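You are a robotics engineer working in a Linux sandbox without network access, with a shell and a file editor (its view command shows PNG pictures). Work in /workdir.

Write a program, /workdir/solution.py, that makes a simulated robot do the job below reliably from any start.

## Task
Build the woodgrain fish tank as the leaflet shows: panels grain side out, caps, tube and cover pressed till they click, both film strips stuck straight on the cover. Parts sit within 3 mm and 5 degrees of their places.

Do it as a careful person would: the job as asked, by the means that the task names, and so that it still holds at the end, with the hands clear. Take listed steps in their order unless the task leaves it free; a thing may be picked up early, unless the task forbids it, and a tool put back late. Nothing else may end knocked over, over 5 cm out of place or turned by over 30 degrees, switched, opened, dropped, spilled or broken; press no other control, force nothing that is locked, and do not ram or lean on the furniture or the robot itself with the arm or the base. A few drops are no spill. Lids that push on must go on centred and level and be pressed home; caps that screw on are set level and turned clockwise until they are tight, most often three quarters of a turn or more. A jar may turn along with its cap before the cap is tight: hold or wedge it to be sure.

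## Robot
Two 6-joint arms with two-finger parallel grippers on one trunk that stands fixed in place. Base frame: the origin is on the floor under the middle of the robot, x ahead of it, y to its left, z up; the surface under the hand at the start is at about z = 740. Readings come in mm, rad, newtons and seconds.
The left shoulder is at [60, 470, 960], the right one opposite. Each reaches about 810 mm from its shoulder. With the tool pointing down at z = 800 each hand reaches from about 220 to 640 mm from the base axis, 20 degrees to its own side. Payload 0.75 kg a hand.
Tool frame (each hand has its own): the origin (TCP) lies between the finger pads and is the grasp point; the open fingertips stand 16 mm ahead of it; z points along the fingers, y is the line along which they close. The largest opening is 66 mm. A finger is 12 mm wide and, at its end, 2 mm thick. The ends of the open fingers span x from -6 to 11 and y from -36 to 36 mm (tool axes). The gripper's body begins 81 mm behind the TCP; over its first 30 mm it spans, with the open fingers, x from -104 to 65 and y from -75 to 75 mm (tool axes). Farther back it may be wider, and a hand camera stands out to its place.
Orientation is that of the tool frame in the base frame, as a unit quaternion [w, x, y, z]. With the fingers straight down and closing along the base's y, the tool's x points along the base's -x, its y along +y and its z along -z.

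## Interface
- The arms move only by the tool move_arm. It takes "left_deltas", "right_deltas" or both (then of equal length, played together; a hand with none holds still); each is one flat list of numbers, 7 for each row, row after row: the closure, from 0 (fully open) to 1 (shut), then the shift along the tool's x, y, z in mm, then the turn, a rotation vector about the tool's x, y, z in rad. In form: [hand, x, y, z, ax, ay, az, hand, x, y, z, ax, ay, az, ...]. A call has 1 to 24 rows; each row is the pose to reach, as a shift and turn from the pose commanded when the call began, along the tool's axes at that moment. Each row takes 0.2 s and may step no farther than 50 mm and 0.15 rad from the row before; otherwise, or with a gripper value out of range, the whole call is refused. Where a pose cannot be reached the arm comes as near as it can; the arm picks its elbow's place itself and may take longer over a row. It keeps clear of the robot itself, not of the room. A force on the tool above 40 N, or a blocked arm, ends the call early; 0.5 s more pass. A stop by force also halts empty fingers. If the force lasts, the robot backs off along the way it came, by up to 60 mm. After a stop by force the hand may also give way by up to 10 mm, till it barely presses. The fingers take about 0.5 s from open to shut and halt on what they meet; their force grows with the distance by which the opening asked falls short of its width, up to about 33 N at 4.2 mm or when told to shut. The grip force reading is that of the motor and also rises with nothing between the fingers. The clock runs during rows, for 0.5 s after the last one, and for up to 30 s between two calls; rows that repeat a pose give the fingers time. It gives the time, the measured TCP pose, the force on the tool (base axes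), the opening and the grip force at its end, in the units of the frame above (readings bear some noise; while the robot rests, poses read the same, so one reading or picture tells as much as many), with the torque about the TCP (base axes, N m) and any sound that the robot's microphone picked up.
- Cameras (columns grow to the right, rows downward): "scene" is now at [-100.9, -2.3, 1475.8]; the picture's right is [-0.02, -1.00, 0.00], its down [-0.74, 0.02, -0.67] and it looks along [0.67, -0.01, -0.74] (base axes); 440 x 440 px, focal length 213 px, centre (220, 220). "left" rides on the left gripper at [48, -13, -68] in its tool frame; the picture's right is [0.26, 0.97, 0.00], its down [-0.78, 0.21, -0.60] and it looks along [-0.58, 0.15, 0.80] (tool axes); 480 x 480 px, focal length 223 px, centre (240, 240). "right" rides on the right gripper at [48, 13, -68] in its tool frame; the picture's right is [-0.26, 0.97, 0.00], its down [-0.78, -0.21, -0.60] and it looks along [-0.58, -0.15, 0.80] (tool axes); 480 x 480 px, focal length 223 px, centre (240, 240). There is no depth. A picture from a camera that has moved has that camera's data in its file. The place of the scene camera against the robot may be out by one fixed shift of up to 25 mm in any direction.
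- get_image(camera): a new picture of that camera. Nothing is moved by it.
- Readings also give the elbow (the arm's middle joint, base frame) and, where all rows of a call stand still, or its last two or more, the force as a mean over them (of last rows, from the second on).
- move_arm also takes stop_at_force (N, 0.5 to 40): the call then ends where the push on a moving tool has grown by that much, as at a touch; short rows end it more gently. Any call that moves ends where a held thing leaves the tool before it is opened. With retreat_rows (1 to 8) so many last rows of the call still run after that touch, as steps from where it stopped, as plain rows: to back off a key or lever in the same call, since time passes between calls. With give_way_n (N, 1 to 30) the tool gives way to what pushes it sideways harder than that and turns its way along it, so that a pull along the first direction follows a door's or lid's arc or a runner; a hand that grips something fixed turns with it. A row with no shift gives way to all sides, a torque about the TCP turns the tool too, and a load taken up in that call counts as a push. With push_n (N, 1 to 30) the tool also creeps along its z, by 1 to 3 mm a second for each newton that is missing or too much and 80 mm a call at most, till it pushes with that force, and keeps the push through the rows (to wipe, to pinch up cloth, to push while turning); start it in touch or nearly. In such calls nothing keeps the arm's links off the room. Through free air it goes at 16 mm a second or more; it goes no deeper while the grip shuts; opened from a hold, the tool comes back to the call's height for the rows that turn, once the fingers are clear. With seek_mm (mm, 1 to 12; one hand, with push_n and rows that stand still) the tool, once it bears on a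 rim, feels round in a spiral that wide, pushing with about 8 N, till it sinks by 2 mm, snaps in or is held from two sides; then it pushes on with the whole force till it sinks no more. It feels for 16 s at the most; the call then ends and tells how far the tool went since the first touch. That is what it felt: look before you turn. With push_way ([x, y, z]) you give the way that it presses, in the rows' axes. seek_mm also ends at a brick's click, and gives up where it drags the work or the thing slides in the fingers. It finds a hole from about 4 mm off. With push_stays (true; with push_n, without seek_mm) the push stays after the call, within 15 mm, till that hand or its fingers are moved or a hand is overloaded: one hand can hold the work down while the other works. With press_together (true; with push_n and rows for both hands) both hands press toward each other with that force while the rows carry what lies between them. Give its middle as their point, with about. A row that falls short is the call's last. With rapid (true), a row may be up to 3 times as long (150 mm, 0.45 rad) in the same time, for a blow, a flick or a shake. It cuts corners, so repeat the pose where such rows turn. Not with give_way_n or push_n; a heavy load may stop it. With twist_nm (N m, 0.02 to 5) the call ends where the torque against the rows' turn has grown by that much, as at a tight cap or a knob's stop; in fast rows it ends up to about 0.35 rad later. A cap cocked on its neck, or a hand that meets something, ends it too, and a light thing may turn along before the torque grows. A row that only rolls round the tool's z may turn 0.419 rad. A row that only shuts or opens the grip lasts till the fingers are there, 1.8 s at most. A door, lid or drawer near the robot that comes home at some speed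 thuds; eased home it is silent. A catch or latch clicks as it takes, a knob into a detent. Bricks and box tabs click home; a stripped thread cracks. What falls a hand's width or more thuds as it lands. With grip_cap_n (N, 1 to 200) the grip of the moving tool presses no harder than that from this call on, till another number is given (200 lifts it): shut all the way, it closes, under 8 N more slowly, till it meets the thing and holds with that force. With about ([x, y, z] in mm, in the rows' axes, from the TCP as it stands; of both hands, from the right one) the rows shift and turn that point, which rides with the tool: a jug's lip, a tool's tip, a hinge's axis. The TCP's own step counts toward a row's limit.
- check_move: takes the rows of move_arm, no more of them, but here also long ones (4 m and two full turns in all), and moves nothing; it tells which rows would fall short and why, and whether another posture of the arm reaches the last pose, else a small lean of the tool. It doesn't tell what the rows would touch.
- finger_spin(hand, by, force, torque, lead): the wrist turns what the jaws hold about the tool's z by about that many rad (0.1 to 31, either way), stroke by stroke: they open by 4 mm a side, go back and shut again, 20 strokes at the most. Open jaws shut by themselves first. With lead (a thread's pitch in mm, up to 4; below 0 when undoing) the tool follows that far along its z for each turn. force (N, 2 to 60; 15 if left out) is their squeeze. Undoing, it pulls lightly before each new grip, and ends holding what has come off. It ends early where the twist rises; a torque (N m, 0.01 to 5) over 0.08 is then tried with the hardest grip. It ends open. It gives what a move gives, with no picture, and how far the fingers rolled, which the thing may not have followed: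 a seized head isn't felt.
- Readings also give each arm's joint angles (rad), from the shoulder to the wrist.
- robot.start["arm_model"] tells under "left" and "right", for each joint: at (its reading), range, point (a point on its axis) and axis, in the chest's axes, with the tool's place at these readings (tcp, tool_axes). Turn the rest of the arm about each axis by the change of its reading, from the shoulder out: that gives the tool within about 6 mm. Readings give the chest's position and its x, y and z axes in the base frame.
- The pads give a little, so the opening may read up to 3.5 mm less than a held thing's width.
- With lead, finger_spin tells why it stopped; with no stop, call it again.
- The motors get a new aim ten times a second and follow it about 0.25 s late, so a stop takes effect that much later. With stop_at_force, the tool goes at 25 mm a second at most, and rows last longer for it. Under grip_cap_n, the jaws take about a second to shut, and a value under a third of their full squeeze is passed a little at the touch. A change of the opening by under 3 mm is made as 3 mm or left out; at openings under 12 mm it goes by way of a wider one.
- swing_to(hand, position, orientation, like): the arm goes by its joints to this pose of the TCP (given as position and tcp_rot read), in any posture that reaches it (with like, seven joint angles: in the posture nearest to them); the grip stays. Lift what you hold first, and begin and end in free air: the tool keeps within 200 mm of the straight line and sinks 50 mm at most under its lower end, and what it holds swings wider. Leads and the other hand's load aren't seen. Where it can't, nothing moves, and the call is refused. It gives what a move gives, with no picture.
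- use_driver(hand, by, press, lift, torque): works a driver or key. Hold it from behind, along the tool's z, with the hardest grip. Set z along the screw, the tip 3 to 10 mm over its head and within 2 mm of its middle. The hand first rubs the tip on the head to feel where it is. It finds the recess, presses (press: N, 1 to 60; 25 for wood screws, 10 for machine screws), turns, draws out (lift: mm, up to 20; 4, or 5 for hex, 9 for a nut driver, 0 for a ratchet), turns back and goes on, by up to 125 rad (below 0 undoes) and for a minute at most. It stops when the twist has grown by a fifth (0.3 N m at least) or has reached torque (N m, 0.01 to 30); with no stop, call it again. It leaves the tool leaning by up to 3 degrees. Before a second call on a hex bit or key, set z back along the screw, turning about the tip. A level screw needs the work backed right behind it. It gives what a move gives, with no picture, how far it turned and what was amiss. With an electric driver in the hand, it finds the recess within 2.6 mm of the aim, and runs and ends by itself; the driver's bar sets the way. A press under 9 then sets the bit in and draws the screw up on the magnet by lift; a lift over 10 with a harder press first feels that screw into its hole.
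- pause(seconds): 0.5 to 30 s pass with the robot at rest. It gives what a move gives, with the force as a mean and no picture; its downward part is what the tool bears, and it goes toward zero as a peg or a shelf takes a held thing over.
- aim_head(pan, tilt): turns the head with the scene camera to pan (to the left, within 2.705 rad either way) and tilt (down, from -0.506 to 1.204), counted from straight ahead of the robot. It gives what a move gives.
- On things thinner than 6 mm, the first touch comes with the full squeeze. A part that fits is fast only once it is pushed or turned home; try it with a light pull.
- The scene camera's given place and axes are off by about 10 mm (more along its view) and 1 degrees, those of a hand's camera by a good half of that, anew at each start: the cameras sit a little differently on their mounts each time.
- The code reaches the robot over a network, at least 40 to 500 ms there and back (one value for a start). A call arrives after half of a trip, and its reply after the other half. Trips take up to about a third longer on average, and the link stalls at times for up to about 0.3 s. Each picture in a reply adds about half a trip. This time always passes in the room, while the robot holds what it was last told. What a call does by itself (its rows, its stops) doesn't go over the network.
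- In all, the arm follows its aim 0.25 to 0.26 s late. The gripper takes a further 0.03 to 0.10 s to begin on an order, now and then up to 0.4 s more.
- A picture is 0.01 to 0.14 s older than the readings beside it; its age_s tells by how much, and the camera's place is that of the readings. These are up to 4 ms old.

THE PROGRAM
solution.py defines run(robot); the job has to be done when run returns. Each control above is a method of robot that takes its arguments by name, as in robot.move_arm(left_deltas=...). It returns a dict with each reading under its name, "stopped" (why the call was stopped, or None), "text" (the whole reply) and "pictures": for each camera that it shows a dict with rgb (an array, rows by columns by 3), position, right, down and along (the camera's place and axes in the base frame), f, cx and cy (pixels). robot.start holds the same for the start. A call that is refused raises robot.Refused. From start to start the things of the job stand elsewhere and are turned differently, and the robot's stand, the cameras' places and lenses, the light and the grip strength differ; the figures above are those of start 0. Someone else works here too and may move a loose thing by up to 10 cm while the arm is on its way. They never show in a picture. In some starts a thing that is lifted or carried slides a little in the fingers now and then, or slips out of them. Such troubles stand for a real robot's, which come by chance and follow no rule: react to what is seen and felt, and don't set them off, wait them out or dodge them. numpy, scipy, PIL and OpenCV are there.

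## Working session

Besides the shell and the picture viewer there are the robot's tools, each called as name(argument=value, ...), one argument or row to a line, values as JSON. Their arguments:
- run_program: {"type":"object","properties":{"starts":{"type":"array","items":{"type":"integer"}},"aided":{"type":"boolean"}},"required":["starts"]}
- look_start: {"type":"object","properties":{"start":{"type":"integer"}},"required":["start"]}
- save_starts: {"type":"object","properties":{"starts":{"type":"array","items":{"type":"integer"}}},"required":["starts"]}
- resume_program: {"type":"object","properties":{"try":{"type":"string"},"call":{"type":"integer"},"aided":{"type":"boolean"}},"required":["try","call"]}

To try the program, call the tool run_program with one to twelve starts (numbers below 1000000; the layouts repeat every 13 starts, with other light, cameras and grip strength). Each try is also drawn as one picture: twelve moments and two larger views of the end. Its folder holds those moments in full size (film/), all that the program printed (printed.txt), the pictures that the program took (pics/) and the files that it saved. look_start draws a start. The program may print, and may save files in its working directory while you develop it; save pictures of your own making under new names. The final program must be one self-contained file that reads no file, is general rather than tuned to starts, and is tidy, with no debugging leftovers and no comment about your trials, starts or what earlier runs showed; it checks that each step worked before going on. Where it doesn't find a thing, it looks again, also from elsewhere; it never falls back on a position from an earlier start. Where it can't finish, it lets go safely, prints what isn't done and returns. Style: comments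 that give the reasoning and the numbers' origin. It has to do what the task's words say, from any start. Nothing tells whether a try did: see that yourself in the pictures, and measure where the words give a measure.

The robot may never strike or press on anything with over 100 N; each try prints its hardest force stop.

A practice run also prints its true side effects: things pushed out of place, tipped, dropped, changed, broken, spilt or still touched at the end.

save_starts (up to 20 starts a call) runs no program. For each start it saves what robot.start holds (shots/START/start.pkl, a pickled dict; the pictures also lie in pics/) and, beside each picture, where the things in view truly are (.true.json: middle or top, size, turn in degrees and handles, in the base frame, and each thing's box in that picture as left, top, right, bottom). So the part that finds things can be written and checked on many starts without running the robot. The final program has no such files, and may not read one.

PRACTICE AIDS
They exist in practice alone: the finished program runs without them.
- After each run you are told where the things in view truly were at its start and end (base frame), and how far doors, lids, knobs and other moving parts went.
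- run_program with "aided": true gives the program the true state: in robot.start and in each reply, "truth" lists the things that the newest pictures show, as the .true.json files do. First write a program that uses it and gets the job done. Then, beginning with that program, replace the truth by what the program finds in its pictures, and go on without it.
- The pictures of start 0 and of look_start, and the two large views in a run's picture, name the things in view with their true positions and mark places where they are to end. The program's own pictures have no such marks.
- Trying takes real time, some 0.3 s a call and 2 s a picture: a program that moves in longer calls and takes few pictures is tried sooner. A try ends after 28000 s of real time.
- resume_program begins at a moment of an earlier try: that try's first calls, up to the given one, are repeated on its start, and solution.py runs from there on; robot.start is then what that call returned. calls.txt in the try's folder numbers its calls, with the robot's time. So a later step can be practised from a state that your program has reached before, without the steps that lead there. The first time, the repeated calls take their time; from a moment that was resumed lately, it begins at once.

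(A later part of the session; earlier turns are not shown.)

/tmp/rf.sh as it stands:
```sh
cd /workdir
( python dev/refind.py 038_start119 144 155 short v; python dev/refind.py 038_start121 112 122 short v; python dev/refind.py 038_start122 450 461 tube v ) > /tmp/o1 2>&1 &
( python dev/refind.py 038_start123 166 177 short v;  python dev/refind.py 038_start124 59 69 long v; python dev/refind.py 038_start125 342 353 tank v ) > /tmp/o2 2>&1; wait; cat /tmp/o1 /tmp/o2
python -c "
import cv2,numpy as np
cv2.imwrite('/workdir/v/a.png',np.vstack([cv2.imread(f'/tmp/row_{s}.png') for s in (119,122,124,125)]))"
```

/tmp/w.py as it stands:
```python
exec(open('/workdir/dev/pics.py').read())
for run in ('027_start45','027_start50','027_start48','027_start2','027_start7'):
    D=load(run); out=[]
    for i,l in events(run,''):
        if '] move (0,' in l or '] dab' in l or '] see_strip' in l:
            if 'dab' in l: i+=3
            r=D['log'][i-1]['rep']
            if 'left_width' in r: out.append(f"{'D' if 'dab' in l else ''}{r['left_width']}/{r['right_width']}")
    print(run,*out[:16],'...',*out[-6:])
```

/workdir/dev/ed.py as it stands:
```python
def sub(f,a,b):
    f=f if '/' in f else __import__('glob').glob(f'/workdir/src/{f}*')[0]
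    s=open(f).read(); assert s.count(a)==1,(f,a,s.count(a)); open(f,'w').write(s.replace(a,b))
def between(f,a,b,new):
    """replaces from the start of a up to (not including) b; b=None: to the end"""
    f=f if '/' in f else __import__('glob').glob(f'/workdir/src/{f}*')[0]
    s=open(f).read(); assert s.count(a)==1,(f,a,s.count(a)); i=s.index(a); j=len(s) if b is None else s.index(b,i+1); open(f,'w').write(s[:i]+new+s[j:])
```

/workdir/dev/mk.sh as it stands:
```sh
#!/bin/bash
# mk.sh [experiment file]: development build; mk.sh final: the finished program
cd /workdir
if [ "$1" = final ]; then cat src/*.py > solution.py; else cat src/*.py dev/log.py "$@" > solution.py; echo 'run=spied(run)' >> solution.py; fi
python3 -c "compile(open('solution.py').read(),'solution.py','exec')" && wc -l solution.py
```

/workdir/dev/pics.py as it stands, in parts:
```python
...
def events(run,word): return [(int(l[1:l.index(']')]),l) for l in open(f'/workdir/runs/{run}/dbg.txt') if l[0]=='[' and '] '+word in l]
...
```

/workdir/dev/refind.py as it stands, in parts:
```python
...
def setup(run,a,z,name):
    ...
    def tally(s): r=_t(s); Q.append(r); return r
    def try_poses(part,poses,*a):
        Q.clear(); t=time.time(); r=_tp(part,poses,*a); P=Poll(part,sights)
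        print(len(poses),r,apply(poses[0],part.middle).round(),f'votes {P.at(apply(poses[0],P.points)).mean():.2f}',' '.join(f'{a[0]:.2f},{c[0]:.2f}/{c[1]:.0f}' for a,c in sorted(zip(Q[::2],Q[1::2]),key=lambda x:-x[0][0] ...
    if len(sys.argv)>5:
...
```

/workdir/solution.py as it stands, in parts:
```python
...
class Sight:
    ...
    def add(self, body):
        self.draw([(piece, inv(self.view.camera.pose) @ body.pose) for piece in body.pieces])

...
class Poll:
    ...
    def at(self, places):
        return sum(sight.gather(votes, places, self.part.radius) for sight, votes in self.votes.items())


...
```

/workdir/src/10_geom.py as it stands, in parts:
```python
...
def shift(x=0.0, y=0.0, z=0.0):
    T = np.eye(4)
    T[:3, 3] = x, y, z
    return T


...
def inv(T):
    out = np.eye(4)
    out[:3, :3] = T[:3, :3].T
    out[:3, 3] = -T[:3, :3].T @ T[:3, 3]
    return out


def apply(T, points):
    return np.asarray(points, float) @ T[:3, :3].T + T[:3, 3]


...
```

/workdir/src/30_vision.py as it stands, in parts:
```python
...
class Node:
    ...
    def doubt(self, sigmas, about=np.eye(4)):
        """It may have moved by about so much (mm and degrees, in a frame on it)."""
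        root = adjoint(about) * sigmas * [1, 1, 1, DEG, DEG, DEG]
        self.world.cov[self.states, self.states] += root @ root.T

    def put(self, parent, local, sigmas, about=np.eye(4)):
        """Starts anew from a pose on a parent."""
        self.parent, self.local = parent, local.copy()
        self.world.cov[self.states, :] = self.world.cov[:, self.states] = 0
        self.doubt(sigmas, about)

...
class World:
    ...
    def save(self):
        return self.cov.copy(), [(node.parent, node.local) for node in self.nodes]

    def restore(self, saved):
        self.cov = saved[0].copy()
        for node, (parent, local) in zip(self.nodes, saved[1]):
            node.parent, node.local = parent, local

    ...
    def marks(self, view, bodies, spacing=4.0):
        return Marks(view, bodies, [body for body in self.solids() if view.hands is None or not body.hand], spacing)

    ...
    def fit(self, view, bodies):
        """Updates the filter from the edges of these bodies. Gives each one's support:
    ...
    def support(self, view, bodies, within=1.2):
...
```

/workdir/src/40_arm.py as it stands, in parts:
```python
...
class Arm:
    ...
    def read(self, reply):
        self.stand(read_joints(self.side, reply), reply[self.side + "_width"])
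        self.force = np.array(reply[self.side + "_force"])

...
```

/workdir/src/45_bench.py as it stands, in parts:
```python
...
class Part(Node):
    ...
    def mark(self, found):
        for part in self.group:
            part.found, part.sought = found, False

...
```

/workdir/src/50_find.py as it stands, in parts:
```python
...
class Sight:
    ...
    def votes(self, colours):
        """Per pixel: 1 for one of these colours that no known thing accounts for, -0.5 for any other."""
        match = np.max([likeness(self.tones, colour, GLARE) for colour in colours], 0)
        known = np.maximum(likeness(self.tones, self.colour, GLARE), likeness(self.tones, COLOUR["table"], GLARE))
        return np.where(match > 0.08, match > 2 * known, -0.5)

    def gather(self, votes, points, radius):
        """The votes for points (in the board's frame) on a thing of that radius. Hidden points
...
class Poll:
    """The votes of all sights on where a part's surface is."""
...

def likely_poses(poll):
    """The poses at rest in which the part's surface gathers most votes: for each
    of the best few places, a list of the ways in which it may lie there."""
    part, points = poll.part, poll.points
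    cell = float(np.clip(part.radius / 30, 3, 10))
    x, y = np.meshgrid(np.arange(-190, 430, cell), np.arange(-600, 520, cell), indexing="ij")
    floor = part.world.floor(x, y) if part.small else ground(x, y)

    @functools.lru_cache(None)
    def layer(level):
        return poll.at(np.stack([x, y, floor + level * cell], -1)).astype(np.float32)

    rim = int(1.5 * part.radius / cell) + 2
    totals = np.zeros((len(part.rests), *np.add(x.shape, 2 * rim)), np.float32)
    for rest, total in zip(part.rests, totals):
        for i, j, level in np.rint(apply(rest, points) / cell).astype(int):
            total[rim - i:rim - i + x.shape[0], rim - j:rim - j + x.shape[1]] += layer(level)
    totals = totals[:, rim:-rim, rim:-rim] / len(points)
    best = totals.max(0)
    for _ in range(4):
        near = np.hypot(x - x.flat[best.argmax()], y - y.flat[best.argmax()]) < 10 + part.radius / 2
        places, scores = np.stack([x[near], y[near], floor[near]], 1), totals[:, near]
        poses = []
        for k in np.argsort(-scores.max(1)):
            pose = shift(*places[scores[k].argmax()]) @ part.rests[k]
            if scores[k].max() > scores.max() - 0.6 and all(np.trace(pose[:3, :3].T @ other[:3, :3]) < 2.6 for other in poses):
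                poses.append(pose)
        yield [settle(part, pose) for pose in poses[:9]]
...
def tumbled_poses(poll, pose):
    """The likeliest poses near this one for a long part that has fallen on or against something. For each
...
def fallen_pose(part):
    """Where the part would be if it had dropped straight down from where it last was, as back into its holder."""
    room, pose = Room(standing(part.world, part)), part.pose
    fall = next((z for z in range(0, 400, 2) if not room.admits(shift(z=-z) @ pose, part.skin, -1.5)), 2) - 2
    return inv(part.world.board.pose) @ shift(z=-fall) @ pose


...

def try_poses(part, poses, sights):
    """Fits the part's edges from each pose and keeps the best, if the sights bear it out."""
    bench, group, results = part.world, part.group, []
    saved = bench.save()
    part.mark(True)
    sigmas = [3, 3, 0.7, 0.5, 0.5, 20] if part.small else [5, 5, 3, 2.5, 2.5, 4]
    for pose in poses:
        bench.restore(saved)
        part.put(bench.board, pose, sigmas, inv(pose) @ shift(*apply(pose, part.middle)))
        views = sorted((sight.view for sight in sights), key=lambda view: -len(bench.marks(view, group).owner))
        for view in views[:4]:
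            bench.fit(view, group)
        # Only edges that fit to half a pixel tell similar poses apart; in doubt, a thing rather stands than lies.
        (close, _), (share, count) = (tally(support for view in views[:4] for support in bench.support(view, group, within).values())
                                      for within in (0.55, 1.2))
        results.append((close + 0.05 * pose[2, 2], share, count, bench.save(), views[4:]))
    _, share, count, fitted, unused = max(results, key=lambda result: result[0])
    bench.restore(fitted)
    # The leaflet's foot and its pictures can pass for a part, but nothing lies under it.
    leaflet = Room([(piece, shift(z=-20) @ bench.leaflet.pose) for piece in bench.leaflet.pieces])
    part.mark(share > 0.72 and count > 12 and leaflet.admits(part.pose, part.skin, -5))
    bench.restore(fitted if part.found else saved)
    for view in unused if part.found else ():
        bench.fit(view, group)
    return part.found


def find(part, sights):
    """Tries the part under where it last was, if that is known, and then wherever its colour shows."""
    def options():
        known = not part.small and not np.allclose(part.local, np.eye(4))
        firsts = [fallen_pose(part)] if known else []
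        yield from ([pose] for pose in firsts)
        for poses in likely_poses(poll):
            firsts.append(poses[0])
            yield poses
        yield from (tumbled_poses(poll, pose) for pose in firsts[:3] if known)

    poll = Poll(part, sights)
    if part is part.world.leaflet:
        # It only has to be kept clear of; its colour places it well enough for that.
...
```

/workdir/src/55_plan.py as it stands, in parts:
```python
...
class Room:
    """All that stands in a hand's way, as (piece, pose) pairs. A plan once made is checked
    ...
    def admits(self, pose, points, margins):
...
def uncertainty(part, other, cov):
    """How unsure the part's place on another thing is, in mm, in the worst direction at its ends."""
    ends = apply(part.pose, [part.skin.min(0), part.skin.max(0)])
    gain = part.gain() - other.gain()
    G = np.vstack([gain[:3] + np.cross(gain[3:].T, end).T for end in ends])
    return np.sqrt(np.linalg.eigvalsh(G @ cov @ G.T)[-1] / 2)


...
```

View /workdir/v/a.png

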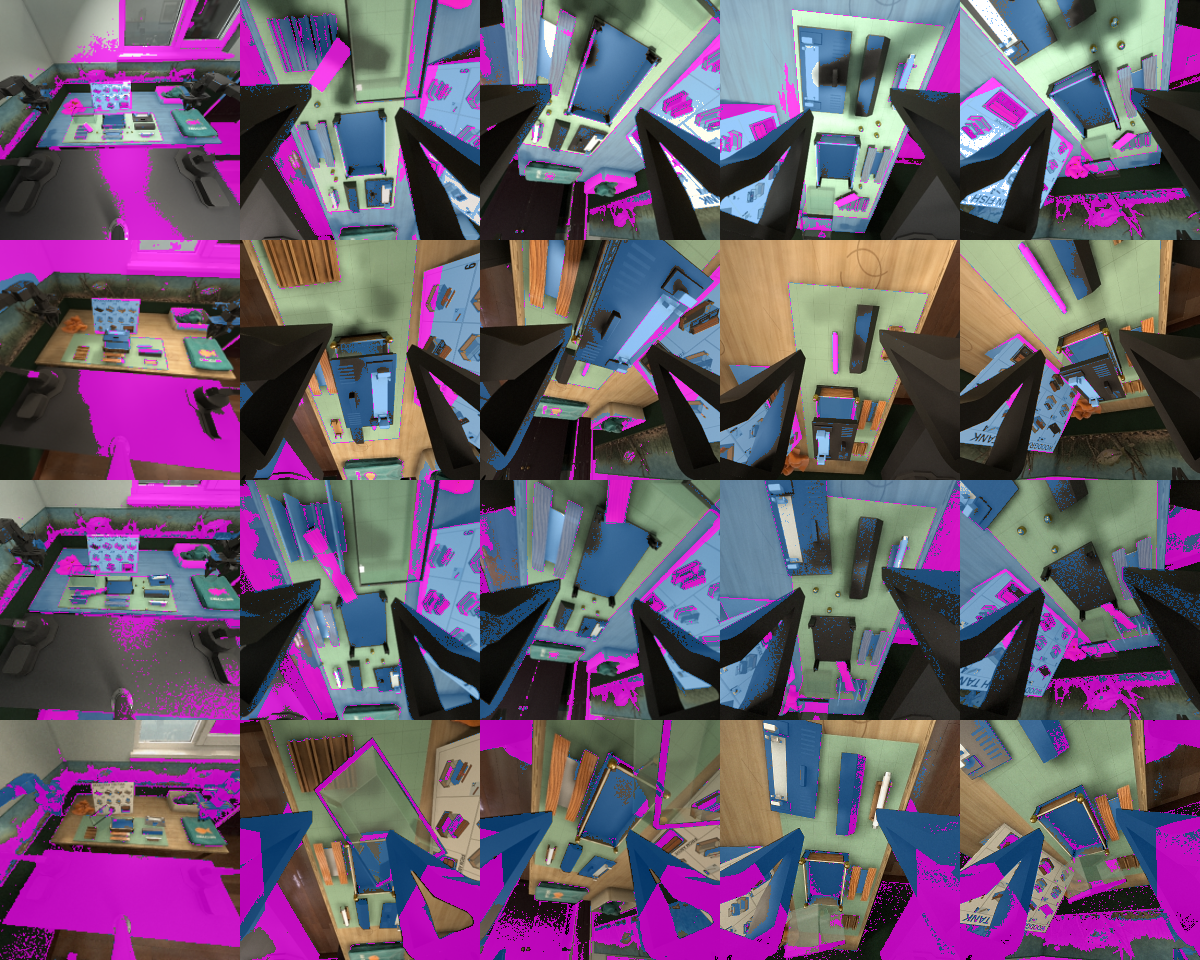

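```bash
cd /workdir && cat > /tmp/e.py <<'EOF'
exec(open('/workdir/dev/ed.py').read())
sub('50_','''def likely_poses(poll):
    """The poses at rest in which the part's surface gathers most votes: for each
    of the best few places, a list of the ways in which it may lie there."""''','''def likely_poses(poll, last=None):
    """The poses at rest in which the part's surface gathers most votes: for each of the best few places,
    a list of the ways in which it may lie there. It seldom gets over 10 cm from where it last was."""''')
sub('50_','''    best = totals.max(0)
''','''    best = totals.max(0) - (0 if last is None else np.maximum(np.hypot(x - last[0], y - last[1]) / 100 - 1, 0) / 2)
''')
between('50_','def try_poses(',None,'''def try_poses(part, poses, sights):
    """Fits the part's edges from each pose. If the sights bear the best one out, gives the
    evidence for it, the share of its edges that they show, and the filter's state with it."""
    bench, group, results = part.world, part.group, []
    saved = bench.save()
    part.mark(True)
    sigmas = [3, 3, 0.7, 0.5, 0.5, 20] if part.small else [5, 5, 3, 2.5, 2.5, 4]
    for pose in poses:
        bench.restore(saved)
        part.put(bench.board, pose, sigmas, inv(pose) @ shift(*apply(pose, part.middle)))
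        views = sorted((sight.view for sight in sights), key=lambda view: -len(bench.marks(view, group).owner))
        for view in views[:4]:
            bench.fit(view, group)
        # Only edges that fit to half a pixel tell similar poses apart; in doubt, a thing rather stands than lies.
        (close, _), (share, count) = (tally(support for view in views[:4] for support in bench.support(view, group, within).values())
                                      for within in (0.55, 1.2))
        results.append((close + 0.05 * pose[2, 2], share, count, bench.save(), views[4:]))
    close, share, count, fitted, unused = max(results, key=lambda result: result[0])
    bench.restore(fitted)
    # The leaflet's foot and its pictures can pass for a part, but nothing lies under it.
    leaflet = Room([(piece, shift(z=-20) @ bench.leaflet.pose) for piece in bench.leaflet.pieces])
    result = None
    if share > 0.72 and count > 12 and leaflet.admits(part.pose, part.skin, -5):
        for view in unused:
            bench.fit(view, group)
        result = (close - 0.5) * np.sqrt(count), share, bench.save()
    bench.restore(saved)
    part.mark(False)
    return result


def candidates(poll):
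    """Lists of poses to try: under where the part last was, wherever its colour shows, and tumbled about there."""
    part = poll.part
    known = not np.allclose(part.local, np.eye(4))
    firsts = [fallen_pose(part)] if known and not part.small else []
    yield from ([pose] for pose in firsts)
    for poses in likely_poses(poll, apply(inv(part.world.board.pose) @ part.pose, part.middle) if known else None):
        firsts.append(poses[0])
        yield poses
    yield from (tumbled_poses(poll, pose) for pose in firsts[:3] if known and not part.small)


def find(part, sights):
    """Takes the pose with most evidence, or the first that leaves no doubt."""
    bench, poll, results = part.world, Poll(part, sights), []
    if part is bench.leaflet:
        # It only has to be kept clear of; its colour places it well enough for that.
        part.put(bench.board, next(likely_poses(poll))[0], np.zeros(6))
        results.append((1, 1, bench.save()))
    else:
        for result in filter(None, (try_poses(part, poses, sights) for poses in candidates(poll))):
            results.append(result)
            if result[1] > 0.9:
                break
    part.mark(bool(results))
    if results:
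        bench.restore(max(results, key=lambda result: result[0])[2])
        for sight, body in itertools.product(sights, part.group):
            sight.add(body)
''')
EOF
python /tmp/e.py && sed -i 's/print(len(poses),r,/print(len(poses),r and (round(r[0],1),round(r[1],2)),/' dev/refind.py && cat > dev/first.py <<'EOF'
# first.py runs..: repeats each run's first search and compares with the logged one
exec(open('/workdir/dev/refind.py').read().split("if __name__")[0])
for run in sys.argv[1:]:
    z=events(run,'find hood')[0][0]; t=time.time()
    R,sights,_=setup(run,1,z,'hood'); b=R.b; out=[]
    for p in b.parts:
        if not p.found:
            find(p,sights)
            if not p.found: out.append(p.name+' LOST')
    new={p:p.local for p in b.parts}
    R.at(min(p for p in R.pics if p>z))
    for p in b.parts[1:]:
        like=[q for q in b.parts if q.name==p.name]
        q=min(like,key=lambda q:np.linalg.norm(apply(q.local,q.middle)-apply(new[p],p.middle)))
        d=np.linalg.norm(apply(q.local,q.middle)-apply(new[p],p.middle)); a=np.degrees(np.arccos(np.clip(q.local[:3,2]@new[p][:3,2],-1,1)))
        if (d>2 or a>4) and p.name not in('long panel','short panel','tube','film strip'): out.append(f'{p.name} {d:.0f}mm {a:.0f}deg')
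    print(run,out,f'{time.time()-t:.0f}s',flush=True)
EOF
bash /tmp/rf.sh | grep -v "^[0-9]* None"; cd /workdir; (python dev/first.py $(cd runs; ls -d 037*) > /tmp/o1 2>&1 & python dev/first.py $(cd runs; ls -d 038*) > /tmp/o2 2>&1; wait); cat /tmp/o1 /tmp/o2
```

```text
5 (np.float64(2.6), np.float64(0.88)) [-19. 246.   2.] votes 1.60 0.78,0.88/89 0.10,0.18/33 0.10,0.20/99 1s
12 (np.float64(3.6), np.float64(0.94)) [-25. 233.  20.] votes 3.56 0.89,0.94/87 0.68,0.75/109 0.63,0.79/104 3s
119 True [-24. 234.  20.] x [0. 0. 1.] y [-0.7 -0.7  0. ] true [([-25, 233, 20], 90)] 10s
2 (np.float64(1.4), np.float64(0.83)) [ 11. 312.   2.] votes 1.71 0.76,0.83/30 0.55,0.68/28 0s
12 (np.float64(2.0), np.float64(0.79)) [ 12. 298.  15.] votes 3.03 0.75,0.92/36 0.73,0.79/52 0.60,0.77/75 2s
12 (np.float64(2.2), np.float64(0.83)) [ 11. 302.  12.] votes 3.01 0.76,0.83/54 0.61,0.74/78 0.54,0.70/86 2s
121 True [  7. 301.  15.] x [-0.9 -0.  -0.5] y [ 0. -1.  0.] true [([13, 302, 11], 119)] 18s
1 (np.float64(5.9), np.float64(1.0)) [  50. -258.    8.] votes 2.00 0.97,1.00/126 0s
122 True [  49. -258.    8.] x [1.  0.1 0.1] y [-0.1  1.   0. ] true [([48, -256, 8], 61)] 1s
7 (np.float64(1.1), np.float64(0.84)) [-43. 240.   2.] votes 1.33 0.67,0.84/44 0.36,0.63/84 0.25,0.00/2 1s
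7 (np.float64(1.0), np.float64(0.82)) [-49. 243.   2.] votes 1.40 0.64,0.82/49 0.38,0.61/18 0.36,0.64/85 1s
4 (np.float64(0.9), np.float64(0.82)) [-49. 243.   2.] votes 1.40 0.62,0.82/49 0.38,0.60/86 0.08,0.18/39 1s
12 (np.float64(3.7), np.float64(0.92)) [-49. 239.  22.] votes 3.59 0.84,0.92/116 0.62,0.88/118 0.61,0.87/115 3s
123 True [-48. 237.  20.] x [ 0. -0. -1.] y [ 0.6  0.8 -0. ] true [([-48, 236, 20], 90)] 11s
2 (np.float64(1.6), np.float64(0.8)) [-23. 179.   2.] votes 2.20 0.67,0.80/99 0.60,0.72/151 1s
2 (np.float64(1.7), np.float64(0.79)) [-23. 179.   2.] votes 2.20 0.67,0.79/99 0.59,0.74/151 1s
12 (np.float64(3.5), np.float64(0.85)) [-29. 185.  23.] votes 3.85 0.79,0.87/181 0.76,0.85/152 0.70,0.88/203 3s
12 (np.float64(3.5), np.float64(0.86)) [-29. 185.  23.] votes 3.86 0.76,0.86/156 0.72,0.84/160 0.69,0.91/197 3s
124 True [-34. 187.  23.] x [0.4 0.1 0.9] y [-0.3  0.9  0.1] true [([-35, 186, 20], 101)] 17s
12 (np.float64(1.4), np.float64(0.83)) [ 54.  68. 138.] votes 0.56 0.69,0.83/94 0.61,0.78/94 0.36,0.44/113 4s
125 True [23. -8. 71.] x [ 1. -0.  0.] y [-0.  -1.   0.1] true [([35, 166, 95], 23)] 20s
037_start105 [] 19s
037_start106 [] 19s
037_start107 [] 17s
037_start108 [] 17s
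037_start109 [] 17s
037_start110 [] 17s
037_start111 [] 17s
037_start112 [] 17s
037_start113 [] 16s
037_start115 [] 16s
037_start116 [] 21s
037_start117 [] 17s
038_start118 [] 19s
038_start119 [] 19s
038_start120 [] 25s
038_start121 [] 17s
038_start122 [] 27s
038_start123 [] 21s
038_start124 [] 16s
038_start125 [] 17s
```

```bash
cd /workdir && cat > /tmp/t.py <<'EOF'
exec(open('/workdir/dev/refind.py').read().split("if __name__")[0])
def ratio(P,part):
    W=apply(inv(part.world.board.pose)@part.pose,P.points)
    return P.at(W).mean()/sum(s.gather(np.ones_like(v),W,part.radius) for s,v in P.votes.items()).mean()
for run,a,z,name in [('038_start125',342,353,'tank'),('038_start124',59,69,'long'),('038_start121',112,122,'short'),('037_start112',66,76,'long')]:
    R,sights,part=setup(run,a,z,name); P=Poll(part,sights); find(part,sights); print(run,part.found,apply(part.local,part.middle),f'{ratio(P,part):.2f}',f'{uncertainty(part,R.b.board,R.b.cov):.1f}')
    if name=='tank':
        print([[(round(a,2),int(c)) for a,c in R.b.support(s.view,[part]).values()] for s in sights])
for run in ('037_start105','037_start110','038_start120'):
    z=events(run,'find hood')[0][0]; R,sights,_=setup(run,1,z,'hood'); out=[]
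    for p in R.b.parts:
        if not p.found:
            P=Poll(p,sights); find(p,sights); out.append(f'{p.name} {ratio(P,p):.2f} {uncertainty(p,R.b.board,R.b.cov):.1f}')
    print(run,out)
EOF
python /tmp/t.py
```

```text
038_start125 True [22.7 -8.4 70.8] 0.20 3.7
[[(np.float64(0.5), 6)], [(np.float64(0.61), 23)], [(np.float64(0.75), 24)], [(np.float64(1.0), 18)], [(np.float64(0.93), 27)]]
038_start124 True [-33.9 187.2  22.9] 0.87 1.5
038_start121 True [  7.3 301.   15.1] 0.56 4.4
037_start112 True [-50.3 273.   28.4] 0.56 2.7
037_start105 ['hood 0.85 0.6', 'cover 0.63 0.6', 'tank 0.31 0.6', 'cap 0.72 2.6', 'cap 0.73 2.7', 'cap 0.74 2.7', 'cap 0.71 3.0']
037_start110 ['hood 0.85 0.8', 'cover 0.61 0.7', 'tank 0.20 0.6', 'cap 0.75 2.4', 'cap 0.70 2.6', 'cap 0.68 2.7', 'cap 0.41 3.3']
038_start120 ['hood 0.76 0.8', 'cover 0.56 0.7', 'tank 0.41 0.6', 'cap 0.78 2.5', 'cap 0.68 2.1', 'cap 0.72 2.8', 'cap 0.59 2.8']
```

```bash
cd /workdir && dev/mk.sh final && (python -m pyflakes solution.py 2>&1 | head; awk 'length>130' solution.py | wc -l; sed -n 1,45p solution.py); tar czf bak/15.tgz src
```

```text
2566 solution.py
python3.13: No module named pyflakes
7
import collections
import contextlib
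import copy
import functools
import itertools
import re

import cv2
import numpy as np
from scipy import ndimage
from scipy.optimize import linprog
from scipy.spatial import ConvexHull
from scipy.spatial.transform import Rotation

DEG = np.pi / 180
EX, EY, EZ = np.eye(3)


# ----------------------------------------------------------------------------
# Poses (4 x 4 matrices, mm) and twists (shift, then rotation vector)
# ----------------------------------------------------------------------------

def unit(v):
    v = np.asarray(v, float)
    return v / (np.linalg.norm(v, axis=-1, keepdims=True) + 1e-12)


def shift(x=0.0, y=0.0, z=0.0):
    T = np.eye(4)
    T[:3, 3] = x, y, z
    return T


def turn(axis, angle):
    """A turn about axis 0, 1 or 2."""
    i, j = (axis + 1) % 3, (axis + 2) % 3
    T = np.eye(4)
    T[i, i] = T[j, j] = np.cos(angle)
    T[j, i] = np.sin(angle)
    T[i, j] = -T[j, i]
    return T


def inv(T):
    out = np.eye(4)
```

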